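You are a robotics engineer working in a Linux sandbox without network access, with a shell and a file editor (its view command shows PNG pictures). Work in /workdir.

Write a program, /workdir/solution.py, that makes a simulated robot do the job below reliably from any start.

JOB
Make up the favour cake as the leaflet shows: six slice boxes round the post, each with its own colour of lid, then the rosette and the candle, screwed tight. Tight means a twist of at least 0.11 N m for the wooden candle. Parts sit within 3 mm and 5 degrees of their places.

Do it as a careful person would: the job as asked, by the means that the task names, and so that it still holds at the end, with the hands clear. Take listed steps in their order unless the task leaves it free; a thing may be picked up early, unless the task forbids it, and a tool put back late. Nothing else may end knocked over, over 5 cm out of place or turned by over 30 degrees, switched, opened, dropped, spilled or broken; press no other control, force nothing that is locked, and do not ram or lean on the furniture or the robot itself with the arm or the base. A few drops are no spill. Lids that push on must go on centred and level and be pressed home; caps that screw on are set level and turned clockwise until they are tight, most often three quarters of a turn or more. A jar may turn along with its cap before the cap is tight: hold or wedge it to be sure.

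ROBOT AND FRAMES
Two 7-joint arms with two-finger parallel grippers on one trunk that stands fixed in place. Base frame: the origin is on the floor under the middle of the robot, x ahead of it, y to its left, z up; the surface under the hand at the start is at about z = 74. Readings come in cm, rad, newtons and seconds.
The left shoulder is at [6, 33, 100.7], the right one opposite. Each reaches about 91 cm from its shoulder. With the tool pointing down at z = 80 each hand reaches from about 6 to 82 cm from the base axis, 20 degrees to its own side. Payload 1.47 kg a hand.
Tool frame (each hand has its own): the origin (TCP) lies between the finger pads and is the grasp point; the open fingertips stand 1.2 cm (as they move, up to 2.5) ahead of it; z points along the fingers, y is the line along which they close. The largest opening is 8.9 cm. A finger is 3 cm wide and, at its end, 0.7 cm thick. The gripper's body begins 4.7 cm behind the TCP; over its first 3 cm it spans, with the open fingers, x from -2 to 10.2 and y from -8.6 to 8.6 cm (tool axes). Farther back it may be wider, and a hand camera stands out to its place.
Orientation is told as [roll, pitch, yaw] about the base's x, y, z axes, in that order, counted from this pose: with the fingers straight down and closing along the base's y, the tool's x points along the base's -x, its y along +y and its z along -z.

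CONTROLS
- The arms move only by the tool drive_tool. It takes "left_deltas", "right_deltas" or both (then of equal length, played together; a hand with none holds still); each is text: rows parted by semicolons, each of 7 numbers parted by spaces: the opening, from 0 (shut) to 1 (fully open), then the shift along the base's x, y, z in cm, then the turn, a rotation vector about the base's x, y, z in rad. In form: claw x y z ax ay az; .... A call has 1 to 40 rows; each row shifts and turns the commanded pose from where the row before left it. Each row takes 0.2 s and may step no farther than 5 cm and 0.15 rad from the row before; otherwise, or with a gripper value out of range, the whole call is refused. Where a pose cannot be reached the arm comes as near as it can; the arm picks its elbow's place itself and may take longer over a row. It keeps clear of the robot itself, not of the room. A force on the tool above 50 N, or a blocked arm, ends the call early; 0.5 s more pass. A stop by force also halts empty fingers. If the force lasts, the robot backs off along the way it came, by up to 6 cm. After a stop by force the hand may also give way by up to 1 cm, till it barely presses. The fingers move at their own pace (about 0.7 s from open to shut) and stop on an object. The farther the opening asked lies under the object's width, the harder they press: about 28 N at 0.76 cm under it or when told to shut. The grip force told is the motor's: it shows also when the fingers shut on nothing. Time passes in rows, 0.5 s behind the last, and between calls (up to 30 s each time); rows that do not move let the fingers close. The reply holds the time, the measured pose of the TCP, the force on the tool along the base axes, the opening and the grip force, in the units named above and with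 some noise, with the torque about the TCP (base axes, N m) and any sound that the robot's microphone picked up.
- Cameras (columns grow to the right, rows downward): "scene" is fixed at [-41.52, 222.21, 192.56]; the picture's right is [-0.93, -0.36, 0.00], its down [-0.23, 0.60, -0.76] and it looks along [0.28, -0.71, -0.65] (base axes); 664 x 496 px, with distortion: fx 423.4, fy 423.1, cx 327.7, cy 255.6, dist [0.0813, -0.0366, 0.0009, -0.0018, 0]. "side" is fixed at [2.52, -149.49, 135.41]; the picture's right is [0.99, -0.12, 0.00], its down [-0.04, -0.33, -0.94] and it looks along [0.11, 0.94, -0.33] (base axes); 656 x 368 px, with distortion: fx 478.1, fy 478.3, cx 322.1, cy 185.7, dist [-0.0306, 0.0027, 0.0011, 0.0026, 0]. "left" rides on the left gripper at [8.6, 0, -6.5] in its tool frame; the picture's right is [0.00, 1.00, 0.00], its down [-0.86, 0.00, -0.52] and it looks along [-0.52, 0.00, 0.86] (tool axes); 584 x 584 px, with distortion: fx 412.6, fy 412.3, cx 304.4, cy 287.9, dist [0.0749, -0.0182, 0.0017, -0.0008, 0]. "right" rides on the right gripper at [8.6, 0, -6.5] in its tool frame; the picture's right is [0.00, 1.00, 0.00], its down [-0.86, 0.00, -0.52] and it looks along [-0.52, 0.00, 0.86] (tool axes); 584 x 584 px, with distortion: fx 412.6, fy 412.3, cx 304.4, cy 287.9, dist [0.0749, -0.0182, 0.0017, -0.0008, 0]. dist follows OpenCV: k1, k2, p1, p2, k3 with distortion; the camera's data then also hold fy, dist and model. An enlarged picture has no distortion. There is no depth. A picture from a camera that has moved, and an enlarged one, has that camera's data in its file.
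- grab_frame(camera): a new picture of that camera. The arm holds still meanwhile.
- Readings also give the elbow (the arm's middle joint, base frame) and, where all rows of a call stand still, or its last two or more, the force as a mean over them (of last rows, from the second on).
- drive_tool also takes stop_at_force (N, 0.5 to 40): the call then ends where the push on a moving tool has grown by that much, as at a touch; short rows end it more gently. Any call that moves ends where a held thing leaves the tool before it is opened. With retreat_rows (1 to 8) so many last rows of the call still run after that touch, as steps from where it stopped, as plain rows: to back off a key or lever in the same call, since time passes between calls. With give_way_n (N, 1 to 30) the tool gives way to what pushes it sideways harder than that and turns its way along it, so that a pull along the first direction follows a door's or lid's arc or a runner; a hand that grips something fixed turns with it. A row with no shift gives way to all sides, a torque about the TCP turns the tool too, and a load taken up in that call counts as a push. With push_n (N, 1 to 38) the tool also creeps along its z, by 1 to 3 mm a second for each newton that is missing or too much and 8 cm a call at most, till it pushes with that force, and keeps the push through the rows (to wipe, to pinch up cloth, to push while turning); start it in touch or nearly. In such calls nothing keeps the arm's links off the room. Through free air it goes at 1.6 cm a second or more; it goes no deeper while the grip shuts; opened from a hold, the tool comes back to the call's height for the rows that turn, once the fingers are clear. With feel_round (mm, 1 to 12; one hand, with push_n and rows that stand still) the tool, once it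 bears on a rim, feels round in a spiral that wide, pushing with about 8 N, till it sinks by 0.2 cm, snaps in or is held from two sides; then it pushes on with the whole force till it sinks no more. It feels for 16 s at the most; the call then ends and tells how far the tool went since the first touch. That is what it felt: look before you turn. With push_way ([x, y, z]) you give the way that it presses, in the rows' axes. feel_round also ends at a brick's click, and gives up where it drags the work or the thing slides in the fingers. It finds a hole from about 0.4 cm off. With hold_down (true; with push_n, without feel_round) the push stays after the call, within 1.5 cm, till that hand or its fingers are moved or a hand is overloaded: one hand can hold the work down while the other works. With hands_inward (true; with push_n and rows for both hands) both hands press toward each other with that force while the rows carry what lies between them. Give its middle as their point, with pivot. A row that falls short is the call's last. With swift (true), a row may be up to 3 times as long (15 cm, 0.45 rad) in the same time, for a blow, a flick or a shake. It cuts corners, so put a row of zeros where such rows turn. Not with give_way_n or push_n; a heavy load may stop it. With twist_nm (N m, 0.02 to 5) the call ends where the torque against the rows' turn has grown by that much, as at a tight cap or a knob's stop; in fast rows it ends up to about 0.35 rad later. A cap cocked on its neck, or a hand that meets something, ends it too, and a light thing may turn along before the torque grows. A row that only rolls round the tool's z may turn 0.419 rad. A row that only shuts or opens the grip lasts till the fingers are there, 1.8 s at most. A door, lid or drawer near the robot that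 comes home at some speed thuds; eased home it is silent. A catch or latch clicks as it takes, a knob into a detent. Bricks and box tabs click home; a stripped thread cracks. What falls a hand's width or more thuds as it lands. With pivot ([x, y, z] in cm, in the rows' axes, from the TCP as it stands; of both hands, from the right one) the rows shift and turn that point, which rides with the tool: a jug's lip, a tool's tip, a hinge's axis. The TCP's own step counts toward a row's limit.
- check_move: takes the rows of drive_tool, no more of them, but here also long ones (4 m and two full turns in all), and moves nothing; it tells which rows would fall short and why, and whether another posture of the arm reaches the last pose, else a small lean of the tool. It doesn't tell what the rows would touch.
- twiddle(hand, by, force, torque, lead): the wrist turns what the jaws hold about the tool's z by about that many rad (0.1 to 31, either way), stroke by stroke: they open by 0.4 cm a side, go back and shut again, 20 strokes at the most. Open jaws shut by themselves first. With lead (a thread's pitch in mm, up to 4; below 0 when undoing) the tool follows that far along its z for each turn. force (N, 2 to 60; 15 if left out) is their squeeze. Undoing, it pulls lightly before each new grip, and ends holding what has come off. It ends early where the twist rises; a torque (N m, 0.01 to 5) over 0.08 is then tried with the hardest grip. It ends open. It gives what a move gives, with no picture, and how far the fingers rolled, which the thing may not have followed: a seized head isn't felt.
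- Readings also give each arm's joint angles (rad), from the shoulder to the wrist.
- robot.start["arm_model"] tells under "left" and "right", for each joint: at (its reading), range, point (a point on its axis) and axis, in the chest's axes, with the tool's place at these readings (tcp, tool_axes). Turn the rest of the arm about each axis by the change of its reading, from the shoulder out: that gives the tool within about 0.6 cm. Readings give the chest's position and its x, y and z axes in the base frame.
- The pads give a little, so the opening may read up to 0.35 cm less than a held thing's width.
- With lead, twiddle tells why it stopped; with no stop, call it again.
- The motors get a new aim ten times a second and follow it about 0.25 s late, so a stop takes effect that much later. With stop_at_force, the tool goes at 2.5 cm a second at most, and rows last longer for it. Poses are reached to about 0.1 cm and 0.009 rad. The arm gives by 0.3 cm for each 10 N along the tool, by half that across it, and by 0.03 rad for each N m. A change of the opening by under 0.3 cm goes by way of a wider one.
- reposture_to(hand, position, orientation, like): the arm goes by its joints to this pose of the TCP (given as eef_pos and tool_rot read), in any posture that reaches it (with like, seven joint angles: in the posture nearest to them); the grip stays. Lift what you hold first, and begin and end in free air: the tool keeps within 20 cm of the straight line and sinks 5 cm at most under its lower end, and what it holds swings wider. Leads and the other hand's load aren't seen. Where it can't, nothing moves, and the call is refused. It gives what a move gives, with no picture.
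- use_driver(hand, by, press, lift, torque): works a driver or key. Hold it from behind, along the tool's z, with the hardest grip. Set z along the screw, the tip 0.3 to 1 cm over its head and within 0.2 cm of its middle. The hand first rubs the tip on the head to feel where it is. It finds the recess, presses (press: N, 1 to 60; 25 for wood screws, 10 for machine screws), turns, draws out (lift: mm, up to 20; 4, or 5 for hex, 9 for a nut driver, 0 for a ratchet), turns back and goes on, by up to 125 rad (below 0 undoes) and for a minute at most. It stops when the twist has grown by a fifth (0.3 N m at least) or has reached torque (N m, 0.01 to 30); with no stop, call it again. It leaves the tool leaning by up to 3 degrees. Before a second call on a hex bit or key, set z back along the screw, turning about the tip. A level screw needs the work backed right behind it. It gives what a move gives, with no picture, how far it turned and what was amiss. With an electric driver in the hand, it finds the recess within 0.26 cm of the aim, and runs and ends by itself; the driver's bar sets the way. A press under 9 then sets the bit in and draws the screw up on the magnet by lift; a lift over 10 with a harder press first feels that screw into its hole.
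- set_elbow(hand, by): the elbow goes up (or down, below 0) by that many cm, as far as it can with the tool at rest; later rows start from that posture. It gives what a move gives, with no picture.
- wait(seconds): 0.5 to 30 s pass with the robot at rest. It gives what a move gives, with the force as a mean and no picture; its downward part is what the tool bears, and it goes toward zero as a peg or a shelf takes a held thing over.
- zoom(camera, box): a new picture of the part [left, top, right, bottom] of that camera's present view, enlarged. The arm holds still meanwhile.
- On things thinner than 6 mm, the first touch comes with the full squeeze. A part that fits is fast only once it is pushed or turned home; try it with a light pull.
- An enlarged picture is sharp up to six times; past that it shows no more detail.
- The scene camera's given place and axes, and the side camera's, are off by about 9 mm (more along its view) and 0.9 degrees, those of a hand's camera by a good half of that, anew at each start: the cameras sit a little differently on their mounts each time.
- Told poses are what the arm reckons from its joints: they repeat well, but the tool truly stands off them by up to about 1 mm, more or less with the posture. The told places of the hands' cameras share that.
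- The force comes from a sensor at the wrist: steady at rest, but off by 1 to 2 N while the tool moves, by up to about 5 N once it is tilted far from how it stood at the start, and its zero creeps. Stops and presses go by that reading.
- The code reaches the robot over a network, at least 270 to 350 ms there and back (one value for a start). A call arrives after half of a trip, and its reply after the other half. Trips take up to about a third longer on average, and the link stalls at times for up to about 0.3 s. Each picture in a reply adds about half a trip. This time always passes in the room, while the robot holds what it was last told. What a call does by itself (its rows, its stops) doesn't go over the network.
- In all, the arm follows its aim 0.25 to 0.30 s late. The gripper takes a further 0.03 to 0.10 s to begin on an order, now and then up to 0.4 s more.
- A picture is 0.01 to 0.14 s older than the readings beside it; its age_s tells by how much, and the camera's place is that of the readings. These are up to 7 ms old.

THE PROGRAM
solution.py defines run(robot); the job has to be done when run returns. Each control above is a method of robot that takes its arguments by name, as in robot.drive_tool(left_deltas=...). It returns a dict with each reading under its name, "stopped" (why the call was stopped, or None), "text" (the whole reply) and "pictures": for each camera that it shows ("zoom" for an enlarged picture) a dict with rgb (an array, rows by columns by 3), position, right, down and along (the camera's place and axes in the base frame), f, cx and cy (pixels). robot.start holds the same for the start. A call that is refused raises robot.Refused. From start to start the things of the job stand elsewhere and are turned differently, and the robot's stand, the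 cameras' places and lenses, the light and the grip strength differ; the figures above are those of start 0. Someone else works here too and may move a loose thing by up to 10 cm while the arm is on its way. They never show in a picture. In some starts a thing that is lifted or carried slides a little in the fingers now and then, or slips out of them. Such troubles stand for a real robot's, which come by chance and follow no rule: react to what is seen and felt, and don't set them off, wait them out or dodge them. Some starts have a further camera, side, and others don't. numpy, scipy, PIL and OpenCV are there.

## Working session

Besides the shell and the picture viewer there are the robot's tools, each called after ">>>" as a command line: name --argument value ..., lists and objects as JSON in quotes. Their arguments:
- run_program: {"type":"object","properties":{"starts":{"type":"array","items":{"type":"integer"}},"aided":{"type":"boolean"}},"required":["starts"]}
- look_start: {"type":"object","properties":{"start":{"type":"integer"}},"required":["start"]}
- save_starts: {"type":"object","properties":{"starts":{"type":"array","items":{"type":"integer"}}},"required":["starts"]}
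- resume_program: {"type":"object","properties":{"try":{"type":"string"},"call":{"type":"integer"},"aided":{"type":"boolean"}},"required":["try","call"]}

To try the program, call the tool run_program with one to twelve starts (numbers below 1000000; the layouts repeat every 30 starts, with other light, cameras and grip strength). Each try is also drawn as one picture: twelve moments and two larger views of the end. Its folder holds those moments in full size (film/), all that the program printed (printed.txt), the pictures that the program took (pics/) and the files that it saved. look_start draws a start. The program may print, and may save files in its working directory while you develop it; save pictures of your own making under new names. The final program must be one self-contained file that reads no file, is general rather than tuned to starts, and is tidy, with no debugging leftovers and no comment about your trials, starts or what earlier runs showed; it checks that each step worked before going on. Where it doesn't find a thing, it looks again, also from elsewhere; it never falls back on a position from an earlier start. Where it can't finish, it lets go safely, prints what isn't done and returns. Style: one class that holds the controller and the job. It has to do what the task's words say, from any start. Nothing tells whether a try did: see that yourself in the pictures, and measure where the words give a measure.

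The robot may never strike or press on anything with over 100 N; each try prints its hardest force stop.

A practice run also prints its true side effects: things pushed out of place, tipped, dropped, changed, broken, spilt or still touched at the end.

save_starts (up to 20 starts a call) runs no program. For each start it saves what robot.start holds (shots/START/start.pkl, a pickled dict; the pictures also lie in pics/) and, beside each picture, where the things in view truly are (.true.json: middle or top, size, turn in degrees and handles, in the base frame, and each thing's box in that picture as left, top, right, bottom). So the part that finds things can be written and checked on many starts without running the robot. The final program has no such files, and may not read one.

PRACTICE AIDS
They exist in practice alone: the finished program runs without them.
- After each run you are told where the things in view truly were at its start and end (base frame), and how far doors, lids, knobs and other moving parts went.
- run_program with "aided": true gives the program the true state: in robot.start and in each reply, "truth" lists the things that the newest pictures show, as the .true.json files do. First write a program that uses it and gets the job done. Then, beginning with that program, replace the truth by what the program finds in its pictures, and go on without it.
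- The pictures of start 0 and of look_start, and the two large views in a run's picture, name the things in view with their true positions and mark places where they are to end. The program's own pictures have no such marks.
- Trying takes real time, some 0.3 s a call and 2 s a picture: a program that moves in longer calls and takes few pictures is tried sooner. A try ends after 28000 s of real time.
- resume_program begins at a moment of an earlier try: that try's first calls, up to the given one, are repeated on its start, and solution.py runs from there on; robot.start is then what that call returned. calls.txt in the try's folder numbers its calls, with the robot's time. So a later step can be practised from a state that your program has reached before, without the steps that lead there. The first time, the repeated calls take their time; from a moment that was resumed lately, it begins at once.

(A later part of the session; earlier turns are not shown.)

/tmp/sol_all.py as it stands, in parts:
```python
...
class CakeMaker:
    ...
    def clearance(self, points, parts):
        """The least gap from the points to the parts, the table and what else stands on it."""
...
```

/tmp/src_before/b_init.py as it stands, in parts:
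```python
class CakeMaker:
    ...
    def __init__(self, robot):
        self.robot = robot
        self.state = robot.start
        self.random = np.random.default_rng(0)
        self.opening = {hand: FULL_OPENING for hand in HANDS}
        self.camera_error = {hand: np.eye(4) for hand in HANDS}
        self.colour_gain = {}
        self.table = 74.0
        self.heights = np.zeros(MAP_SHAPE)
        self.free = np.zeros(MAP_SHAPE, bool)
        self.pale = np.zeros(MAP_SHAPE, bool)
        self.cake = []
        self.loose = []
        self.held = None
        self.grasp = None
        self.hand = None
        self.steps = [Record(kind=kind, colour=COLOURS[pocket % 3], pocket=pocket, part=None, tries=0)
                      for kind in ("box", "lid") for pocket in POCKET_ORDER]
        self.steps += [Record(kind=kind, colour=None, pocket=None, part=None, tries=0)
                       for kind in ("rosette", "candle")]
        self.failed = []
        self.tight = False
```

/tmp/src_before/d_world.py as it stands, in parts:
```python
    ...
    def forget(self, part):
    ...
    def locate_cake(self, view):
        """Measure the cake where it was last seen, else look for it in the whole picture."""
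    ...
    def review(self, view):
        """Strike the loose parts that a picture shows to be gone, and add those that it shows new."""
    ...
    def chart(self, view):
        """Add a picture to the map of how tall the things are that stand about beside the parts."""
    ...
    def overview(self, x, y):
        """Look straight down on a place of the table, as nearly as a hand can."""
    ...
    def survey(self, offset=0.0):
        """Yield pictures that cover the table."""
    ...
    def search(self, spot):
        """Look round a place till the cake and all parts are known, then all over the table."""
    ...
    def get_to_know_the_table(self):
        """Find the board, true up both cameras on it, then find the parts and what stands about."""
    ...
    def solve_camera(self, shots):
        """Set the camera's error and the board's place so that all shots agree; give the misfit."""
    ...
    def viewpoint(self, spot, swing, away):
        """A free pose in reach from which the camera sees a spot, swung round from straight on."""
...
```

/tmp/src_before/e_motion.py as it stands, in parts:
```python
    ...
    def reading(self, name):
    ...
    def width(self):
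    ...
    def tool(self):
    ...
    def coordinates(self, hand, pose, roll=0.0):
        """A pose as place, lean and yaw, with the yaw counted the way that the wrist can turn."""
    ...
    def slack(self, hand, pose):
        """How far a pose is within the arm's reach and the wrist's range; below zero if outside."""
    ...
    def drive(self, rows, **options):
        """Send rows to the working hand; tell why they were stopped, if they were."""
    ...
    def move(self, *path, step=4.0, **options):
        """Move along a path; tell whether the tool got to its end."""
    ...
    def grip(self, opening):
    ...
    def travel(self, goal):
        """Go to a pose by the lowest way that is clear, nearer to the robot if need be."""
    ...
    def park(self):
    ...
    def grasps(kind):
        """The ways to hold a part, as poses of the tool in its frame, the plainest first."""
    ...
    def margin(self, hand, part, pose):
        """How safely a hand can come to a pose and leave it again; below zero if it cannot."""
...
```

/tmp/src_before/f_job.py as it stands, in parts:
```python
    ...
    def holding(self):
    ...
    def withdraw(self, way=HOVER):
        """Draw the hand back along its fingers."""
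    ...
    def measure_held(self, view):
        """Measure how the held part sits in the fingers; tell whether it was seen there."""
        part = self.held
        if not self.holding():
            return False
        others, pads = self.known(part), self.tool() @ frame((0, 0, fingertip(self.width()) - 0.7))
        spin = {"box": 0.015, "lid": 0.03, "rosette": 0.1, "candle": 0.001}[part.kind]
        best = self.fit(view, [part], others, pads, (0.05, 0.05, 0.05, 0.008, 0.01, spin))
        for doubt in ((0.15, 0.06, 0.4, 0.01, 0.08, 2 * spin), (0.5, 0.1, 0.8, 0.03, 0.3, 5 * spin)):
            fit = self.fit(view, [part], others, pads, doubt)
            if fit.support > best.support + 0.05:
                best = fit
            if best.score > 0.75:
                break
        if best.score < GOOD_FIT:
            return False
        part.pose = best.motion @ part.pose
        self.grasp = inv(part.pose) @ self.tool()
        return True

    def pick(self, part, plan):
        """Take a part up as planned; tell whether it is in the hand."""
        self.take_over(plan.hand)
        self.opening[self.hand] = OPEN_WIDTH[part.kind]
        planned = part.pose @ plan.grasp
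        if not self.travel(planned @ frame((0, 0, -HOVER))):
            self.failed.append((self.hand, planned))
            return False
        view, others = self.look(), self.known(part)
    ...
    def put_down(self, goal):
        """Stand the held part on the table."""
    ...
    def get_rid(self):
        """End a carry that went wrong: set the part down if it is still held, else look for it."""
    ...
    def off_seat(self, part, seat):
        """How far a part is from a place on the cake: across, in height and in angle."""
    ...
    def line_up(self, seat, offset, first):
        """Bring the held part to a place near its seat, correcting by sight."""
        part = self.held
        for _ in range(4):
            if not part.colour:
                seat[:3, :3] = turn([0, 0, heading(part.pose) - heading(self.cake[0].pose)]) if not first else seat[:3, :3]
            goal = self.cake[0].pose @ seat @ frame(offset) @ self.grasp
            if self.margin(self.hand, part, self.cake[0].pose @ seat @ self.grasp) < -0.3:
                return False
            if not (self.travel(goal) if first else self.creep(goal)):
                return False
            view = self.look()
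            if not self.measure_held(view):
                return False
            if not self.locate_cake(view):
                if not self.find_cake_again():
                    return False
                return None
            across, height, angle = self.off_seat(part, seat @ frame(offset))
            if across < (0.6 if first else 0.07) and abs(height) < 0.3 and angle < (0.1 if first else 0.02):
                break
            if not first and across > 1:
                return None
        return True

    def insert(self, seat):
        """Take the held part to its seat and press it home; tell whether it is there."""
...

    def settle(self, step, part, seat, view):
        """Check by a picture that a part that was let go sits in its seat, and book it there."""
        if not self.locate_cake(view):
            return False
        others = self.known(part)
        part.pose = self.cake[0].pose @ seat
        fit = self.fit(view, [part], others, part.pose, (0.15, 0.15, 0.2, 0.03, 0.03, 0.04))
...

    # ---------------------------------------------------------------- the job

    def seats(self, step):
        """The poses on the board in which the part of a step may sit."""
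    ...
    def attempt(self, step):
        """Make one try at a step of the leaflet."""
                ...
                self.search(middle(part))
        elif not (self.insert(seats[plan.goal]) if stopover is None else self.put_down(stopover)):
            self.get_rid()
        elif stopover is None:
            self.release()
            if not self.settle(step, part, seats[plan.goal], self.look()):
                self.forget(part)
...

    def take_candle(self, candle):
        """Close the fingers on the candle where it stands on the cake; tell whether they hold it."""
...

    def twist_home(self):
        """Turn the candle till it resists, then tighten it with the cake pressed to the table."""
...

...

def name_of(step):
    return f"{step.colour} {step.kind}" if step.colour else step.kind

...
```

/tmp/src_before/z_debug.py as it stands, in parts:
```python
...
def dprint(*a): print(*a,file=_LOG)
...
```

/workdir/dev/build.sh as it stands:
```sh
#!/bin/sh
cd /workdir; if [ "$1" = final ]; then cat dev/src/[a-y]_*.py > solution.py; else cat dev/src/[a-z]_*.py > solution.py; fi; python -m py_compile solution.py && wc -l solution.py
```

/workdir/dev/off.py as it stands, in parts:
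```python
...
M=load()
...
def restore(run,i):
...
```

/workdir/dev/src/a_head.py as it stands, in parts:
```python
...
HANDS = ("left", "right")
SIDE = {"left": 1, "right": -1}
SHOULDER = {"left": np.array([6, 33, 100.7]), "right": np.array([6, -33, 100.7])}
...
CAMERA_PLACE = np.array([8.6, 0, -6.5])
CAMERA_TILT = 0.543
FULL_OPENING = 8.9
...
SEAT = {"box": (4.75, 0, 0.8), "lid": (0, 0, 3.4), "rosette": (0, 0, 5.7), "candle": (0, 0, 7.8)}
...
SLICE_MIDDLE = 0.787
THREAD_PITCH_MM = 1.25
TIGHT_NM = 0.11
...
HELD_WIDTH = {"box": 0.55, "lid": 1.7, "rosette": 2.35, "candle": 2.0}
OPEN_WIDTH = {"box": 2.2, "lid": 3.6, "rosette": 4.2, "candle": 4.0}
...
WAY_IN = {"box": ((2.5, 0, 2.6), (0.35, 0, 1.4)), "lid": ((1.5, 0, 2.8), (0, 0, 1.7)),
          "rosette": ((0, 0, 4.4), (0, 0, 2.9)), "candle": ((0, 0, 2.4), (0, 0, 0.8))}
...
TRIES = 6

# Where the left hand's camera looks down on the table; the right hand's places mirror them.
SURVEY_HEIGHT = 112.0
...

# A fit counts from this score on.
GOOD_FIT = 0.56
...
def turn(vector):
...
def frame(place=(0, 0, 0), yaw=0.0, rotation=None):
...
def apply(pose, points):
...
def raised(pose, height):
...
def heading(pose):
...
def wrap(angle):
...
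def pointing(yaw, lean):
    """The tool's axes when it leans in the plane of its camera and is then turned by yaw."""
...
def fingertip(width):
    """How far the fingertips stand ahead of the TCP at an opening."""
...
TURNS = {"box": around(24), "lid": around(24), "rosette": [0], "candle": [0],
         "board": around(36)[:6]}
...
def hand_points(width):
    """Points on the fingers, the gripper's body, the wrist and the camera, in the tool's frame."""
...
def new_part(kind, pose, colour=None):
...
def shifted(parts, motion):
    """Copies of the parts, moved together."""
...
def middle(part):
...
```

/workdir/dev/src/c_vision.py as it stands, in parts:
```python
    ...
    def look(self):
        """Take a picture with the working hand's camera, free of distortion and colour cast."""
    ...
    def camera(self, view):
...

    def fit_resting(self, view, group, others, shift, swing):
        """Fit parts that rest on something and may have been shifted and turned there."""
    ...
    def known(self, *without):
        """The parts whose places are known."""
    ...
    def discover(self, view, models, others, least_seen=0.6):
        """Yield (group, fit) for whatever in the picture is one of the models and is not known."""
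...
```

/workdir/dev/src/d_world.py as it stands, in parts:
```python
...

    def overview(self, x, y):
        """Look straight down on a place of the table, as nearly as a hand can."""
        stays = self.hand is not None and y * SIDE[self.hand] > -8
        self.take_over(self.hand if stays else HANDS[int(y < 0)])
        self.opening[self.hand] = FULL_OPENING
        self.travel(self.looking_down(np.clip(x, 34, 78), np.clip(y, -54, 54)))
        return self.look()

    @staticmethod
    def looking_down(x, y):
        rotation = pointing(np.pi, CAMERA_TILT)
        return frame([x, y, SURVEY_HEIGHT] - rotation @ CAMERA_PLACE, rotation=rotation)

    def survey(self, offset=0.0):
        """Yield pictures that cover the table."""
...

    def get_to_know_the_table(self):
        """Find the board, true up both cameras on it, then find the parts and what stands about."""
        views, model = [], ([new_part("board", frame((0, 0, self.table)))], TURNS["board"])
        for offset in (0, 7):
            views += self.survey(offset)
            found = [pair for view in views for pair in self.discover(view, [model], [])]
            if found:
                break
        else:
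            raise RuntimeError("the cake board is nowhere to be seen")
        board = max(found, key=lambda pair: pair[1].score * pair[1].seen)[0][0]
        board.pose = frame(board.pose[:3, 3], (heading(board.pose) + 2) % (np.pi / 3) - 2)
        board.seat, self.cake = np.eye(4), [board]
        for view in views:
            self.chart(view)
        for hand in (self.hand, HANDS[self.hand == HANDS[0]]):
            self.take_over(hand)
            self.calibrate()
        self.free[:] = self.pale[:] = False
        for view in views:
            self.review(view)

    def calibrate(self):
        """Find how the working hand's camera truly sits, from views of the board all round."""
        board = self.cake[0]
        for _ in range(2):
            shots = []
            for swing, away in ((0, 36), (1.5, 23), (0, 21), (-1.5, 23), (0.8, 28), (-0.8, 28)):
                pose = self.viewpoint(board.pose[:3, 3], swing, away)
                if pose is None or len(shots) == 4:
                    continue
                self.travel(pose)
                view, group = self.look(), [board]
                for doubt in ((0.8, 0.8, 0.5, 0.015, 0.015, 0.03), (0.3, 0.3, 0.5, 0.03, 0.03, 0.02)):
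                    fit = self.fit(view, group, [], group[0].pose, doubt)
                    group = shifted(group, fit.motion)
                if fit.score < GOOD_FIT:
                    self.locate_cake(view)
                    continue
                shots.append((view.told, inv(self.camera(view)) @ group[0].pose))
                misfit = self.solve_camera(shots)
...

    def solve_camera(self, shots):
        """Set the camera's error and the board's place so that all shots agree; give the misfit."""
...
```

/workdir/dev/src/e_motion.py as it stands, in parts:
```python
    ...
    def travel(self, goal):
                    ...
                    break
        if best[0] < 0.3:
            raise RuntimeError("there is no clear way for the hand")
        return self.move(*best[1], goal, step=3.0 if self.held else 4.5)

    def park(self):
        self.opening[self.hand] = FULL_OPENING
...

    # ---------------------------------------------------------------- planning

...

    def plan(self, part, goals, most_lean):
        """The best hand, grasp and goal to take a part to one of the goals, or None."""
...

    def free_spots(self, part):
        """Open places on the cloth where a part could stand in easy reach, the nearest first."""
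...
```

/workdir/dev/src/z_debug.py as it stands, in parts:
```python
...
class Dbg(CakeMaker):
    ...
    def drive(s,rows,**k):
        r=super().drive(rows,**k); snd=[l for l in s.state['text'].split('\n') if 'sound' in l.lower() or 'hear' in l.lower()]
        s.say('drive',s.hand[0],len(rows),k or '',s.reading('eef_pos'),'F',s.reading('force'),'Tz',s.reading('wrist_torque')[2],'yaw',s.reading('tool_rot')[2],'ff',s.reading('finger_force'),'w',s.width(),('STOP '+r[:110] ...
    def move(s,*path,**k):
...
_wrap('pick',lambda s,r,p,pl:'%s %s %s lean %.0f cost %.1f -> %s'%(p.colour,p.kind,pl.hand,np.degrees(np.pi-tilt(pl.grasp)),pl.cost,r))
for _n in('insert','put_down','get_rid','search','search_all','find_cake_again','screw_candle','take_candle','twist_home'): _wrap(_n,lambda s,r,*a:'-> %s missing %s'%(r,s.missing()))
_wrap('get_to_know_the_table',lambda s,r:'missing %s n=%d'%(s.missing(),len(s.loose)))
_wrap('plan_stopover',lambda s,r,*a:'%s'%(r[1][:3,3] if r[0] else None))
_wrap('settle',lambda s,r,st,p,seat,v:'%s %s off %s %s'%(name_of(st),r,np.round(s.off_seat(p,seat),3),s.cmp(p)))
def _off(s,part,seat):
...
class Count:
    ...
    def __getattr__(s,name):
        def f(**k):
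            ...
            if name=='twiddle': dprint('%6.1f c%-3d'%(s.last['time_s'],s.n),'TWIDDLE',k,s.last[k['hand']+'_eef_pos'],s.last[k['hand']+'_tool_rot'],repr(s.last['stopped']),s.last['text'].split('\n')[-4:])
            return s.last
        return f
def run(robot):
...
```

```bash
cd /workdir; python - <<'EOF'
def sub(p,old,new,cnt=1):
    p='dev/src/'+p; s=open(p).read(); assert s.count(old)>=1,(p,old); open(p,'w').write(s.replace(old,new)) 
def between(p,a,b,new):
    p='dev/src/'+p; s=open(p).read(); i=s.index(a); k=s.index(b,i) if b else len(s); open(p,'w').write(s[:i]+new+s[k:])

between('a_head.py',"# Where the left hand's camera looks down","# A fit counts",'''# The places that the left hand's camera surveys, and where it rests; the right hand mirrors them.
SURVEY = ((36, 44), (57, 52), (76, 42), (76, 14), (57, 18), (36, 14))
SURVEY_RANGE = 38.0
REST = (44, 54, 100)

# The views of the board that true up a camera: the swing from straight on, and the range.
BOARD_VIEWS = ((0, 36), (1.5, 23), (0, 21), (-1.5, 23), (0.8, 28), (-0.8, 28))

''')

between('d_world.py',"    def overview(self, x, y):","    def survey(self",'''    def overview(self, x, y):
        """Look down on a place of the table; on near places aslant, so the arm need not fold."""
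        stays = self.hand is not None and y * SIDE[self.hand] > -8
        self.take_over(self.hand if stays else HANDS[int(y < 0)])
        self.opening[self.hand] = FULL_OPENING
        rotation = pointing(np.pi, CAMERA_TILT * np.clip((x - 36) / 40, 0, 1))
        sight = SURVEY_RANGE * np.array([-np.sin(CAMERA_TILT), 0, np.cos(CAMERA_TILT)])
        spot = np.array([np.clip(x, 32, 78), np.clip(y, -54, 54), self.table])
        self.travel(frame(spot - rotation @ (CAMERA_PLACE + sight), rotation=rotation))
        return self.look()

''')

between('d_world.py',"    def get_to_know_the_table(self):","    def solve_camera",'''    def get_to_know_the_table(self):
        """Find the board, true up both cameras on it, then find the parts and what stands about."""
        for self.hand in HANDS[::-1]:
            self.rest()
        views, model = [], ([new_part("board", frame((0, 0, self.table)))], TURNS["board"])
        for offset in (0, 7):
            views += self.survey(offset)
            found = [pair for view in views for pair in self.discover(view, [model], [])]
            if found:
                break
        else:
            raise RuntimeError("the cake board is nowhere to be seen")
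        board = max(found, key=lambda pair: pair[1].score * pair[1].seen)[0][0]
        board.pose = frame(board.pose[:3, 3], (heading(board.pose) + 2) % (np.pi / 3) - 2)
        board.seat, self.cake, first_seen = np.eye(4), [board], middle(board)
        for view in views:
            self.chart(view)
        for hand in (self.hand, HANDS[self.hand == HANDS[0]]):
            self.take_over(hand)
            self.calibrate()
        if norm(middle(board) - first_seen) > 2.5:
            views = list(self.survey())
        self.free[:] = self.pale[:] = False
        for view in views:
            self.review(view)

    def calibrate(self):
        """Find how the working hand's camera truly sits, from views of the board all round."""
        board, shots = self.cake[0], []
        for swing, away in BOARD_VIEWS * 3:
            pose = self.viewpoint(board.pose[:3, 3], swing, away)
            if pose is None or not self.travel(pose):
                continue
            view, group = self.look(), [board]
            for doubt in ((0.8, 0.8, 0.5, 0.015, 0.015, 0.03), (0.3, 0.3, 0.5, 0.03, 0.03, 0.02)):
                fit = self.fit(view, group, [], group[0].pose, doubt)
                group = shifted(group, fit.motion)
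            if fit.score < GOOD_FIT:
                self.locate_cake(view)
                continue
            shots.append((view.told, inv(self.camera(view)) @ group[0].pose))
            if self.solve_camera(shots) > 4:
                shots = shots[-1:]
                self.solve_camera(shots)
            if len(shots) == 4:
                return
        raise RuntimeError(f"the {self.hand} camera's pictures of the board do not agree")

''')

sub('e_motion.py','''        if best[0] < 0.3:
            raise RuntimeError("there is no clear way for the hand")
        return self.move(*best[1], goal, step=3.0 if self.held else 4.5)
''','''        return best[0] > 0.3 and self.move(*best[1], goal, step=3.0 if self.held else 4.5)
''')
between('e_motion.py',"    def park(self):","    # ---------------------------------------------------------------- planning",'''    def wound_up(self, limit):
        """Whether the upper arm has rolled so far that the shoulder may run out of range."""
        return abs(self.reading("joint angles")[2]) > limit

    def rest(self):
        """Take the working hand out of the way, with its arm in an easy posture."""
        self.opening[self.hand] = FULL_OPENING
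        place = np.array(REST) * [1, SIDE[self.hand], 1]
        bearing = self.bearing(self.hand, place)
        arrived = self.travel(frame(place, rotation=pointing(bearing + np.pi, 0)))
        if not arrived:
            self.withdraw()
        if (self.wound_up(0.6) or not arrived) and self.tool()[2, 3] > self.table + 18:
            self.state = self.robot.reposture_to(
                hand=self.hand, position=place.tolist(), orientation=[0, 0, wrap(bearing + np.pi)],
                like=[-SIDE[self.hand] * bearing, 0, 0, 2.1, 0, 1.2, 0])

    def take_over(self, hand):
        """Make this the working hand, with the other one out of its way."""
        if hand != self.hand or self.wound_up(1.0):
            self.rest()
            self.hand = hand

''')
between('e_motion.py',"    def plan(self, part, goals, most_lean):","    def free_spots",'''    def misgiving(self, hand, pose):
        """The cost of sending a hand to a pose like one at which it has failed before."""
        return sum(3 * np.exp(-0.3 * ((pose - failed) ** 2).sum())
                   for other, failed in self.failed if other == hand)

    def plan(self, part, goals, most_lean):
        """The best hand, grasp and goal to take a part to one of the goals, or None."""
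        best = None
        for grasp, hand in product(self.grasps(part.kind), HANDS):
            start = part.pose @ grasp.pose
            cost = (grasp.cost + 0.01 * norm(start[:3, 3] - SHOULDER[hand]) + 0.2 * (hand != self.hand)
                    + self.misgiving(hand, start))
            if grasp.lean > most_lean or best and cost > best.cost:
                continue
            first = self.margin(hand, part, start)
            for number, goal in enumerate(goals if first >= 0 else []):
                end = goal @ grasp.pose
                swing = abs(self.coordinates(hand, end)[5] - self.coordinates(hand, start)[5])
                total = (cost + 0.15 * swing + 0.03 * norm(end[:3, 3] - start[:3, 3]) + 1.2 - first
                         + self.misgiving(hand, end))
                if best and total > best.cost:
                    continue
                way_in = goal @ frame(WAY_IN[part.kind][0]) @ grasp.pose
                last = min(self.margin(hand, part, end), self.slack(hand, way_in))
                if last >= 0 and (not best or total + 1.2 - last < best.cost):
                    best = Record(hand=hand, grasp=grasp.pose, goal=number, cost=total + 1.2 - last)
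        return best

''')
sub('d_world.py','''        stays = self.hand is not None and y * SIDE[self.hand] > -8
        self.take_over(self.hand if stays else HANDS[int(y < 0)])
''','''        self.take_over(self.hand if y * SIDE[self.hand] > -8 else HANDS[int(y < 0)])
''')
sub('b_init.py',"self.hand = None","self.hand = HANDS[0]")

sub('c_vision.py','''    def fit_resting(self''','''    def refit(self, view, part, axes, *doubts):
        """Fit a part with growing doubt; a fit from farther afield has to be clearly better."""
        best = None
        for doubt in doubts:
            fit = self.fit(view, [part], self.known(part), axes, doubt)
            if best is None or fit.support > best.support + 0.08:
                best = fit
            if best.support > 0.8:
                break
        return best

    def fit_resting(self''')

between('f_job.py',"        others, pads = self.known(part)","    def pick(self",'''        pads = self.tool() @ frame((0, 0, fingertip(self.width()) - 0.7))
        spin = {"box": 0.015, "lid": 0.03, "rosette": 0.1, "candle": 0.001}[part.kind]
        fit = self.refit(view, part, pads, (0.05, 0.05, 0.05, 0.008, 0.01, spin),
                         (0.15, 0.06, 0.4, 0.01, 0.08, 2 * spin), (0.5, 0.1, 0.8, 0.03, 0.3, 5 * spin))
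        if fit.score < GOOD_FIT:
            return False
        part.pose = fit.motion @ part.pose
        self.grasp = inv(part.pose) @ self.tool()
        return True

''')
sub('f_job.py','''            if not part.colour:
                seat[:3, :3] = turn([0, 0, heading(part.pose) - heading(self.cake[0].pose)]) if not first else seat[:3, :3]
''','''            if not part.colour and not first:
                seat[:3, :3] = turn([0, 0, heading(part.pose) - heading(self.cake[0].pose)])
''')
between('f_job.py',"    def settle(self","    # ---------------------------------------------------------------- the job",'''    def seated(self, view, part, seat):
        """Measure a part that should be in a seat on the cake; tell whether it is."""
        part.pose = self.cake[0].pose @ seat
        fit = self.refit(view, part, part.pose, (0.1, 0.1, 0.04, 0.005, 0.005, 0.025),
                         (0.15, 0.15, 0.25, 0.04, 0.04, 0.04), (0.5, 0.5, 0.6, 0.15, 0.15, 0.15))
        part.pose = fit.motion @ part.pose
        across, height, angle = self.off_seat(part, seat)
        return fit.score > GOOD_FIT and across < 0.25 and -0.4 < height < 0.22 and angle < 0.07

    def settle(self, step, part, seat):
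        """Check that a part that was let go sits in its seat, and book it there."""
        for again in (False, True):
            if again:
                self.travel(self.viewpoint(middle(part), 0.8, 22) if self.viewpoint(middle(part), 0.8, 22) is not None else self.tool())
            view = self.look()
            if self.locate_cake(view) and self.seated(view, part, seat):
                placed = inv(self.cake[0].pose) @ part.pose
                part.seat = frame((*placed[:2, 3], seat[2, 3]), heading(placed))
                self.forget(part)
                self.cake.append(part)
                step.part = part
                return True
        return False

''')
sub('f_job.py','''        elif not (self.insert(seats[plan.goal]) if stopover is None else self.put_down(stopover)):
            self.get_rid()
''','''        elif not (self.insert(seats[plan.goal]) if stopover is None else self.put_down(stopover)):
            if self.holding():
                self.failed.append((self.hand, (goals[plan.goal] if stopover is None else stopover) @ plan.grasp))
            self.get_rid()
''')
sub('f_job.py',"if not self.settle(step, part, seats[plan.goal], self.look()):","if not self.settle(step, part, seats[plan.goal]):")
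between('f_job.py',"    def twist_home(self):","def name_of",'''    def run_down(self):
        """Turn the candle lightly till it resists."""
        for _ in range(8):
            self.state = self.robot.twiddle(hand=self.hand, by=12, force=15, torque=0.07,
                                            lead=THREAD_PITCH_MM)
            if self.state["stopped"]:
                return True
        return False

    def tighten(self, grasp):
        """Tighten the candle while pressing the cake to the table, so that it cannot turn along."""
        for twist in TIGHT_NM + np.array([0.04, 0.04, 0.025, 0.015]):
            self.grip(OPEN_WIDTH["candle"])
            self.move(frame((*grasp[:2, 3], self.tool()[2, 3]), rotation=grasp[:3, :3]), step=0.5)
            self.grip(0)
            if abs(self.width() - HELD_WIDTH["candle"]) > 0.3:
                return False
            self.drive([np.zeros(6)] * 4, push_n=10)
            stop = self.drive([[0, 0, 0, 0, 0, -0.03]] * 40, push_n=10, twist_nm=float(twist))
            if stop and "torque" in stop:
                return True
        return False

    def screw_candle(self):
        candle = self.steps[-1].part
        seat = frame((0, 0, SCREWED_DOWN), heading(candle.seat))
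        for _ in range(TRIES):
            if self.take_candle(candle):
                grasp = self.tool()
                self.tight = self.run_down() and self.tighten(grasp)
            self.grip(OPEN_WIDTH["candle"])
            self.move(raised(self.tool(), max(0, self.table + 21 - self.tool()[2, 3])), step=2.0)
            view = self.look()
            self.locate_cake(view)
            self.tight = self.seated(view, candle, seat) and self.tight
            candle.seat = frame((0, 0, np.clip(candle.pose[2, 3] - self.table, SCREWED_DOWN, SEAT["candle"][2])))
            if self.tight:
                return

    def run(self):
        try:
            self.get_to_know_the_table()
            for step in self.steps:
                while step.part is None:
                    step.tries += 1
                    if step.tries > TRIES:
                        raise RuntimeError(f"the {name_of(step)} would not go on")
                    self.attempt(step)
            self.screw_candle()
            self.rest()
        except (RuntimeError, self.robot.Refused) as trouble:
            print(f"Stopped: {trouble}.")
        for step in self.steps:
            if step.part is None:
                print(f"Not done: the {name_of(step)}.")


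''')
sub('a_head.py',"THREAD_PITCH_MM = 1.25","SCREWED_DOWN = 7.1\nTHREAD_PITCH_MM = 1.25")
sub('z_debug.py',"'take_candle','twist_home'","'take_candle','run_down','tighten'")
sub('z_debug.py',"lambda s,r,st,p,seat,v:","lambda s,r,st,p,seat:")
sub('z_debug.py',"'w',s.width(),('STOP '+r[:110]) if r else '',snd or '')","'w',s.width(),'q',np.round(s.reading('joint angles'),1)[[0,1,2,6]].tolist(),('STOP '+r[:110]) if r else '',snd or '',*[l[-110:] for l in s.state['text'].split('\\n') if 'out of reach' in l])")
sub('z_debug.py',"            return s.last\n","            if name=='reposture_to': dprint('%6.1f c%-3d'%(s.last['time_s'],s.n),'REPOSTURE',k['hand'],s.last[k['hand']+'_joint angles'],s.last['stopped'])\n            return s.last\n")
EOF
sh dev/build.sh; cat > dev/tally.py <<'EOF'
import sys,re,glob
for d in sorted(glob.glob('/workdir/runs/%s_*'%sys.argv[1])):
    t=open(d+'/log.txt').read().split('\n'); print('==',d.split('/')[-1],open(d+'/printed.txt').read().strip()[-300:].replace('\n',' | '))
    for l in t:
        if re.search(r'-> False|SETTLE .* False|SEARCH|GET_RID|STOPOVER|FIND_CAKE|out of reach|sound|hear|left the tool|leaves',l) or 'STOP' in l and 'by as much as was asked' not in l and 'torque grew' not in l: print('  ',l[:int(sys.argv[2]) if len(sys.argv)>2 else 150])
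EOF
```

```text
1437 solution.py
```

>>> run_program --starts '[4,5,6,7]' --aided true

```text
start 4: the program ran to its end; ended at 524 s after 258 calls; force stops 0; side effects: none; picture: runs/016_start4/film.png
truly, at the start (base frame, cm): cake board middle [67.6, 7.7, 78.0], turned -87.0 degrees; pink slice box middle [75.6, -28.3, 76.2], turned -174.0 degrees; pink slice lid middle [70.8, 26.6, 75.6], turned -12.0 degrees; cream slice box middle [62.6, -39.8, 76.2], turned -22.0 degrees; cream slice lid middle [50.1, 36.0, 75.6], turned 109.0 degrees; brown slice box middle [82.1, 39.8, 76.2], turned -45.0 degrees; brown slice lid middle [65.3, 40.5, 75.6], turned 90.0 degrees; pink slice box middle [44.1, -26.1, 76.2], turned -15.0 degrees; pink slice lid middle [86.1, -34.0, 75.6], turned 12.0 degrees; cream slice box middle [67.4, -11.2, 76.2], turned 56.0 degrees; cream slice lid middle [48.3, -11.3, 75.6], turned -6.0 degrees; brown slice box middle [61.4, 52.8, 76.2], turned 57.0 degrees; brown slice lid middle [49.4, 21.0, 75.6], turned 67.0 degrees; gold rosette middle [83.3, 8.2, 74.7], turned 89.0 degrees; wooden candle middle [81.1, -16.2, 77.3], turned -12.0 degrees; number ten box middle [60.5, -73.5, 76.5], turned -82.0 degrees
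truly, at the end (base frame, cm): cake board middle [67.5, 7.7, 78.0], turned -87.0 degrees; pink slice box middle [67.3, 12.4, 77.0], turned 93.0 degrees; pink slice lid middle [67.8, 2.9, 79.8], turned -87.0 degrees; cream slice box middle [63.3, 9.9, 77.0], turned 153.0 degrees; cream slice lid middle [50.1, 36.0, 75.6], turned 109.0 degrees; brown slice box middle [63.5, 5.1, 77.0], turned -147.0 degrees; brown slice lid middle [65.3, 40.5, 75.6], turned 90.0 degrees; pink slice box middle [67.8, 2.9, 77.0], turned -87.0 degrees; pink slice lid middle [86.1, -34.0, 75.6], turned 12.0 degrees; cream slice box middle [71.8, 5.5, 77.0], turned -27.0 degrees; cream slice lid middle [71.8, 5.5, 79.8], turned -27.0 degrees; brown slice box middle [71.6, 10.3, 77.0], turned 32.0 degrees; brown slice lid middle [71.6, 10.2, 79.8], turned 32.0 degrees; gold rosette middle [83.3, 8.2, 74.7], turned 89.0 degrees; wooden candle middle [81.1, -16.2, 77.3], turned -12.0 degrees; leaflet middle [97.9, 8.5, 87.3], turned -90.0 degrees
Stopped: no pink lid can be seen in reach.
Not done: the pink lid.
Not done: the cream lid.
Not done: the brown lid.
Not done: the rosette.
Not done: the candle.
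523.6 END cpu 80 [2, 1, 1, 2, 1, 2, 1, 1, 1, 1, 0, 0, 0, 0] [1, 1, 1, 1, 1, 1, 1, 1, 1, 0, 0, 0, 0, 0] False

start 5: the program ran to its end; ended at 922 s after 364 calls; force stops 0; side effects: none; picture: runs/016_start5/film.png
truly, at the start (base frame, cm): cake board middle [61.4, -9.9, 78.0], turned -94.0 degrees; pink slice box middle [67.2, -29.2, 76.2], turned -154.0 degrees; pink slice lid middle [67.4, 23.9, 75.6], turned -2.0 degrees; cream slice box middle [48.3, -57.6, 76.2], turned 5.0 degrees; cream slice lid middle [59.0, 7.4, 75.6], turned -132.0 degrees; brown slice box middle [78.6, 24.4, 76.2], turned -114.0 degrees; brown slice lid middle [75.6, 39.0, 75.6], turned -76.0 degrees; pink slice box middle [36.6, -19.6, 76.2], turned -47.0 degrees; pink slice lid middle [64.1, -46.5, 75.6], turned -162.0 degrees; cream slice box middle [78.3, -46.1, 76.2], turned 28.0 degrees; cream slice lid middle [40.7, -37.0, 75.6], turned -128.0 degrees; brown slice box middle [50.0, 35.7, 76.2], turned 5.0 degrees; brown slice lid middle [43.9, -5.8, 75.6], turned 20.0 degrees; gold rosette middle [45.2, 9.1, 74.7], turned -66.0 degrees; wooden candle middle [68.3, -57.2, 77.3], turned -6.0 degrees
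truly, at the end (base frame, cm): cake board middle [61.7, -9.8, 78.0], turned -95.0 degrees; pink slice box middle [61.3, -14.5, 77.0], turned -94.0 degrees; pink slice lid middle [62.1, -5.1, 79.8], turned 85.0 degrees; cream slice box middle [65.7, -12.5, 77.0], turned -35.0 degrees; cream slice lid middle [65.7, -12.4, 79.8], turned -35.0 degrees; brown slice box middle [57.4, -11.9, 77.0], turned -154.0 degrees; brown slice lid middle [57.4, -11.8, 79.8], turned -154.0 degrees; pink slice box middle [62.1, -5.1, 77.0], turned 85.0 degrees; pink slice lid middle [61.3, -14.5, 79.8], turned -94.0 degrees; cream slice box middle [57.8, -7.1, 77.0], turned 145.0 degrees; cream slice lid middle [57.8, -7.1, 79.8], turned 145.0 degrees; brown slice box middle [66.0, -7.8, 77.0], turned 25.0 degrees; brown slice lid middle [66.0, -7.8, 79.8], turned 25.0 degrees; gold rosette middle [61.7, -9.7, 80.4], turned -61.0 degrees; wooden candle middle [61.7, -9.8, 84.4], turned -22.0 degrees
922.2 END cpu 82 [1, 2, 1, 1, 2, 1, 1, 1, 1, 1, 1, 1, 1, 1] [1, 1, 1, 1, 1, 1, 1, 1, 1, 1, 1, 1, 1, 1] True

start 6: the program ran to its end; ended at 867 s after 346 calls; force stops 0; side effects: none; picture: runs/016_start6/film.png
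truly, at the start (base frame, cm): cake board middle [59.9, -11.0, 78.0], turned -86.0 degrees; pink slice box middle [65.7, -40.3, 76.2], turned -168.0 degrees; pink slice lid middle [63.4, 5.9, 75.6], turned 55.0 degrees; cream slice box middle [30.2, -46.6, 76.2], turned 35.0 degrees; cream slice lid middle [41.6, 13.5, 75.6], turned -87.0 degrees; brown slice box middle [51.9, 31.6, 76.2], turned -110.0 degrees; brown slice lid middle [64.7, 34.0, 75.6], turned 130.0 degrees; pink slice box middle [39.2, -25.2, 76.2], turned 170.0 degrees; pink slice lid middle [63.1, -54.8, 75.6], turned -160.0 degrees; cream slice box middle [58.4, -28.3, 76.2], turned -1.0 degrees; cream slice lid middle [51.4, -44.2, 75.6], turned -166.0 degrees; brown slice box middle [82.5, 17.0, 76.2], turned 90.0 degrees; brown slice lid middle [40.7, -1.5, 75.6], turned 0.0 degrees; gold rosette middle [68.3, 21.0, 74.7], turned 72.0 degrees; wooden candle middle [70.6, -31.6, 77.3], turned 48.0 degrees
truly, at the end (base frame, cm): cake board middle [59.8, -11.0, 78.0], turned -88.0 degrees; pink slice box middle [59.7, -6.3, 77.0], turned 92.0 degrees; pink slice lid middle [59.7, -6.3, 79.8], turned 91.0 degrees; cream slice box middle [55.7, -8.8, 77.0], turned 152.0 degrees; cream slice lid middle [64.0, -13.3, 79.8], turned -29.0 degrees; brown slice box middle [63.9, -8.6, 77.0], turned 32.0 degrees; brown slice lid middle [55.7, -13.6, 79.8], turned -148.0 degrees; pink slice box middle [59.9, -15.8, 77.0], turned -89.0 degrees; pink slice lid middle [60.0, -15.7, 79.8], turned -89.0 degrees; cream slice box middle [64.0, -13.3, 77.0], turned -28.0 degrees; cream slice lid middle [55.6, -8.8, 79.8], turned 151.0 degrees; brown slice box middle [55.7, -13.6, 77.0], turned -148.0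 degrees; brown slice lid middle [63.9, -8.5, 79.8], turned 32.0 degrees; gold rosette middle [59.9, -11.0, 80.4], turned 63.0 degrees; wooden candle middle [59.8, -11.0, 84.4], turned 37.0 degrees
866.7 END cpu 73 [1, 1, 1, 1, 1, 3, 1, 1, 1, 1, 1, 1, 1, 1] [1, 1, 1, 1, 1, 1, 1, 1, 1, 1, 1, 1, 1, 1] True

start 7: the program ran to its end; ended at 830 s after 344 calls; force stops 0; side effects: none; picture: runs/016_start7/film.png
truly, at the start (base frame, cm): cake board middle [66.5, -6.6, 78.0], turned 180.0 degrees; pink slice box middle [81.0, -28.2, 76.2], turned 12.0 degrees; pink slice lid middle [46.5, -0.1, 75.6], turned -96.0 degrees; cream slice box middle [54.3, -47.7, 76.2], turned 46.0 degrees; cream slice lid middle [39.4, 20.0, 75.6], turned 70.0 degrees; brown slice box middle [69.1, 11.5, 76.2], turned 159.0 degrees; brown slice lid middle [83.0, 32.7, 75.6], turned -23.0 degrees; pink slice box middle [47.5, -14.9, 76.2], turned -33.0 degrees; pink slice lid middle [54.3, -35.2, 75.6], turned -2.0 degrees; cream slice box middle [69.9, -23.9, 76.2], turned -7.0 degrees; cream slice lid middle [67.5, -37.9, 75.6], turned 149.0 degrees; brown slice box middle [54.8, 45.5, 76.2], turned 148.0 degrees; brown slice lid middle [53.3, 12.3, 75.6], turned 149.0 degrees; gold rosette middle [71.2, 29.6, 74.7], turned -69.0 degrees; wooden candle middle [74.6, -52.0, 77.3], turned -105.0 degrees
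truly, at the end (base frame, cm): cake board middle [66.5, -6.4, 78.0], turned 179.0 degrees; pink slice box middle [64.3, -2.3, 77.0], turned 118.0 degrees; pink slice lid middle [68.9, -10.6, 79.8], turned -61.0 degrees; cream slice box middle [61.8, -6.4, 77.0], turned 179.0 degrees; cream slice lid middle [61.8, -6.4, 79.8], turned 179.0 degrees; brown slice box middle [69.0, -2.4, 77.0], turned 59.0 degrees; brown slice lid middle [64.1, -10.5, 79.8], turned -121.0 degrees; pink slice box middle [68.9, -10.5, 77.0], turned -61.0 degrees; pink slice lid middle [64.3, -2.3, 79.8], turned 118.0 degrees; cream slice box middle [71.3, -6.5, 77.0], turned -1.0 degrees; cream slice lid middle [71.4, -6.5, 79.8], turned -1.0 degrees; brown slice box middle [64.1, -10.5, 77.0], turned -121.0 degrees; brown slice lid middle [69.0, -2.3, 79.8], turned 59.0 degrees; gold rosette middle [66.6, -6.4, 80.4], turned -74.0 degrees; wooden candle middle [66.5, -6.4, 84.4], turned -131.0 degrees
829.5 END cpu 68 [1, 1, 1, 1, 1, 1, 1, 1, 1, 1, 1, 1, 1, 2] [1, 1, 1, 1, 1, 1, 1, 1, 1, 1, 1, 1, 1, 1] True
```

```bash
cd /workdir; python dev/tally.py 016 200
```

```text
== 016_start4 Stopped: no pink lid can be seen in reach. | Not done: the pink lid. | Not done: the cream lid. | Not done: the brown lid. | Not done: the rosette. | Not done: the candle. | 523.6 END cpu 80 [2, 1, 1, 2, 1, 2, 1, 1, 1, 1, 0, 0, 0, 0] [1, 1, 1, 1, 1, 1, 1, 1, 1, 0, 0, 0, 0, 0] False
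     99.3 c51  PLAN_STOPOVER None cpu 2.7
     99.3 c51  PLAN_STOPOVER [ 65. -12.  74.] cpu 0.2
    260.4 c118 PLAN_STOPOVER [ 65. -15.  74.] cpu 1.0
    360.3 c169 PLAN_STOPOVER [41. 48. 74.] cpu 0.1
    523.6 c258 PLAN_STOPOVER None cpu 10.0
== 016_start5 922.2 END cpu 82 [1, 2, 1, 1, 2, 1, 1, 1, 1, 1, 1, 1, 1, 1] [1, 1, 1, 1, 1, 1, 1, 1, 1, 1, 1, 1, 1, 1] True
    194.2 c80  FIND_CAKE_AGAIN -> True missing [] cpu 0.1
    200.3 c84  FIND_CAKE_AGAIN -> True missing [] cpu 0.2
    206.6 c88  FIND_CAKE_AGAIN -> True missing [] cpu 0.1
    212.9 c92  FIND_CAKE_AGAIN -> True missing [] cpu 0.1
    212.9 c92  INSERT -> False missing [] cpu 5.3
    235.1 c101 SEARCH -> None missing [] cpu 1.4
    235.1 c101 GET_RID -> None missing [] cpu 1.5
    353.0 c161 PICK cream box right lean 10 cost 5.7 -> False cpu 1.7
== 016_start6 866.7 END cpu 73 [1, 1, 1, 1, 1, 3, 1, 1, 1, 1, 1, 1, 1, 1] [1, 1, 1, 1, 1, 1, 1, 1, 1, 1, 1, 1, 1, 1] True
    290.8 c135 PLAN_STOPOVER [56. 21. 74.] cpu 0.1
    339.4 c157 drive l 19  [53.33, 14.97, 85.94] F [-0.8, -2.2, -0.3] Tz -0.01 yaw 0.981 ff 22.8 w 0.0 q [0.9, 0.3, -0.5, -1.9] STOP stopped in row 7 (left hand): the held thing left the tool; the comman
    339.4 c157 INSERT -> False missing [] cpu 0.1
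    347.7 c161 SEARCH -> None missing [] cpu 1.2
    347.7 c161 GET_RID -> None missing [] cpu 1.2
== 016_start7 829.5 END cpu 68 [1, 1, 1, 1, 1, 1, 1, 1, 1, 1, 1, 1, 1, 2] [1, 1, 1, 1, 1, 1, 1, 1, 1, 1, 1, 1, 1, 1] True
    584.8 c296 PLAN_STOPOVER [ 65. -48.  74.] cpu 0.2
```

View /workdir/runs/016_start4/film.png

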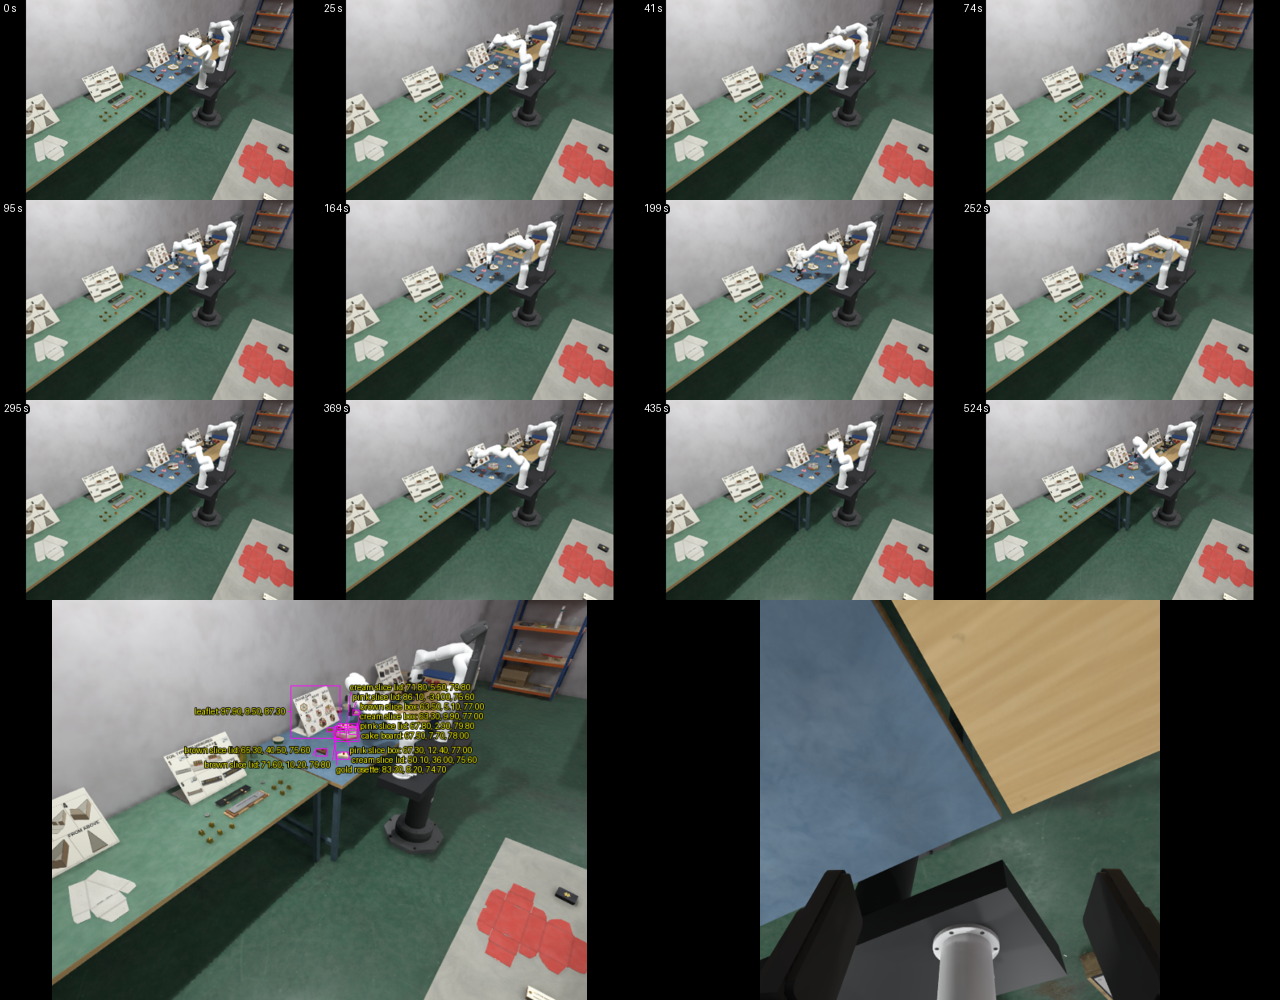

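```bash
cd /workdir; grep SNAP runs/016_start4/log.txt | tail -2; sed -n '/SNAP 1 /,/c88 /p' runs/016_start5/log.txt | cut -c1-200 | tail -32; cat > /tmp/v.py <<'EOF'
import sys; sys.path.insert(0,'/workdir/dev')
from off import *
from numpy.linalg import inv,norm
j,L=restore('016_start4',-1)
for p in j.loose: print(p.kind,p.colour,p.pose[:3,3].round(1))
p=[p for p in j.loose if p.kind=='lid' and p.colour=='pink'][0]
for ln in sorted({round(g.lean,2) for g in j.grasps('lid')}):
    r=[]
    for g in j.grasps('lid'):
        if round(g.lean,2)==ln:
            T=p.pose@g.pose; pts=M.hand_points(3.6); sw=np.concatenate([M.apply(T,pts-[0,0,b]) for b in(0,.7,3,6)])
            r.append((j.margin('right',p,T),j.slack('right',T),j.slack('right',M.raised(T,7)),j.clearance(sw,j.known(p))))
    r=np.array(r); print(ln,r[r[:,0].argmax()].round(2),r[r[:,1].argmax()].round(2))
h=np.clip(j.heights*10,0,255).astype(np.uint8); im=cv2.merge([h,h,(j.pale*120).astype(np.uint8)])
for q in j.known(): x,y=(M.middle(q)[:2]-M.MAP_CORNER).astype(int); im[x,y]=(0,255,255)
cv2.imwrite('/tmp/a.png',cv2.resize(im[::-1,::-1],None,fx=5,fy=5,interpolation=0))
EOF
python /tmp/v.py
```

```text
 492.3 c240 SNAP 11 pink lid
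 523.6 c258 SNAP 12 pink lid
         fit box sup 0.80 suits 0.91 seen 1.00 d=[0.021, -0.049, 0.002, -0.0, -0.0, 0.001] [brown err [ 0.16 -0.12  0.04] yaw -0.2 tilt 0.0/0]
         fit box sup 0.73 suits 0.89 seen 1.00 d=[0.002, 0.0, -0.0, -0.0, -0.001, 0.0] [brown err [ 1.4  -0.7   0.04] yaw 119.8 tilt 0.1/0]
         fit box sup 0.73 suits 0.88 seen 1.00 d=[0.002, -0.001, -0.0, -0.0, -0.0, -0.0] [brown err [1.29 0.66 0.04] yaw -120.3 tilt 0.0/0]
 178.5 c72  drive l 3  [53.09, 38.01, 83.48] F [0.4, 0.3, -0.2] Tz -0.03 yaw 1.651 ff 0.1 w 2.15 q [-0.1, 0.3, -0.2, -2.1]  
 181.8 c73  drive l 12 {'stop_at_force': 4.0} [53.23, 36.25, 78.75] F [0.3, 0.4, 0.1] Tz -0.02 yaw 1.656 ff 0.1 w 2.15 q [-0.1, 0.3, -0.1, -2.1]  
 183.6 c74  drive l 2  [53.24, 36.26, 78.77] F [0.4, -0.1, -0.1] Tz -0.03 yaw 1.656 ff 26.9 w 0.56 q [-0.1, 0.3, -0.1, -2.1]  
 185.3 c75  drive l 4  [53.27, 36.28, 81.22] F [0.3, 0.1, -0.6] Tz -0.02 yaw 1.651 ff 26.1 w 0.56 q [-0.1, 0.3, -0.1, -2.1]  
 185.3 c76  look #27 pick left
         fit box sup 0.83 suits 0.82 seen 0.55 d=[0.003, -0.063, -0.009, -0.008, 0.0, -0.004] [brown err [ 0.13 -0.13  0.04] yaw 0.6 tilt 0.8/1]
 185.3 c76  PICK brown box left lean 20 cost 6.2 -> True cpu 0.5
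 190.6 c77  drive l 18  [70.6, -5.14, 82.14] F [0.2, 0.1, -0.5] Tz -0.02 yaw 2.014 ff 26.9 w 0.56 q [0.5, 1.0, -0.1, -0.8]  
 190.6 c78  look #28 line_up left
         fit box sup 0.82 suits 0.81 seen 0.56 d=[0.01, 0.012, -0.039, -0.003, -0.002, -0.001] [brown err [ 0.04 -0.08  0.06] yaw -0.3 tilt 0.0/0]
         fit board+1 sup 0.51 suits 0.59 seen 0.22 d=[-0.069, -0.118, -0.004, 0.0, 0.001, 0.005] [cake  err [ 0.1  -0.16  0.07] yaw 0.1 tilt 0.1/0]
 194.2 c79  drive l 5  [70.62, -5.08, 90.13] F [0.4, 0.1, -0.3] Tz -0.04 yaw 2.014 ff 26.8 w 0.56 q [0.5, 0.9, -0.1, -0.8]  
 194.2 c80  look #29 find_cake_again left
         fit board+1 sup 0.69 suits 0.82 seen 0.43 d=[-0.089, -0.121, -0.001, 0.001, 0.002, 0.007] [cake  err [ 0.08 -0.16  0.07] yaw 0.1 tilt 0.1/0]
 194.2 c80  FIND_CAKE_AGAIN -> True missing [] cpu 0.1
 196.6 c81  drive l 4  [70.61, -5.09, 82.16] F [0.2, 0.1, -0.4] Tz -0.02 yaw 2.023 ff 27.0 w 0.56 q [0.6, 1.0, -0.1, -0.8]  
 196.6 c82  look #30 line_up left
         fit box sup 0.83 suits 0.81 seen 0.55 d=[-0.001, -0.013, 0.033, 0.001, -0.001, 0.001] [brown err [ 0.07 -0.15  0.05] yaw 0.1 tilt 0.1/0]
         fit board+1 sup 0.48 suits 0.59 seen 0.22 d=[0.054, 0.008, -0.006, 0.0, 0.002, -0.0] [cake  err [ 0.13 -0.15  0.07] yaw 0.1 tilt 0.1/0]
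 200.3 c83  drive l 5  [70.59, -5.1, 90.17] F [0.0, 0.1, -0.6] Tz -0.01 yaw 2.023 ff 26.2 w 0.56 q [0.5, 0.9, -0.1, -0.8]  
 200.3 c84  look #31 find_cake_again left
         fit board+1 sup 0.64 suits 0.79 seen 0.43 d=[-0.029, 0.01, 0.003, 0.001, 0.002, -0.0] [cake  err [ 0.05 -0.15  0.08] yaw 0.1 tilt 0.1/0]
 200.3 c84  FIND_CAKE_AGAIN -> True missing [] cpu 0.2
 202.9 c85  drive l 4  [70.43, -5.16, 82.13] F [0.2, 0.0, -0.4] Tz -0.02 yaw 2.021 ff 27.0 w 0.56 q [0.5, 1.0, -0.1, -0.8]  
 202.9 c86  look #32 line_up left
         fit box sup 0.82 suits 0.80 seen 0.56 d=[0.028, 0.009, -0.014, 0.0, 0.0, -0.003] [brown err [ 0.1  -0.15  0.04] yaw 0.2 tilt 0.0/0]
         fit board+1 sup 0.50 suits 0.57 seen 0.21 d=[0.088, -0.021, -0.002, 0.0, 0.002, 0.0] [cake  err [ 0.12 -0.17  0.07] yaw 0.2 tilt 0.1/0]
 206.6 c87  drive l 5  [70.48, -5.14, 90.17] F [0.1, 0.0, -0.5] Tz -0.01 yaw 2.021 ff 26.8 w 0.56 q [0.5, 0.9, -0.1, -0.8]  
 206.6 c88  look #33 find_cake_again left
lid cream [50.1 36.  74. ]
lid brown [65.4 40.5 74. ]
rosette None [83.4  8.3 74. ]
lid pink [ 86.1 -33.9  74. ]
candle None [ 81.  -16.1  74. ]
0.0 [-10.05  -9.5  -10.05   5.47] [-10.05  -9.5  -10.05   5.47]
0.17 [-5.73 -5.3  -5.73  5.47] [-5.73 -5.3  -5.73  5.47]
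0.35 [-1.68 -1.47 -1.68  5.46] [-1.68 -1.47 -1.68  5.46]
0.52 [0.82 2.17 2.27 5.44] [0.82 2.17 2.27 5.44]
0.7 [1.2  4.39 4.86 5.42] [1.2  5.   5.53 5.42]
0.84 [1.2  4.27 4.9  5.39] [1.2  6.51 7.46 5.4 ]
```

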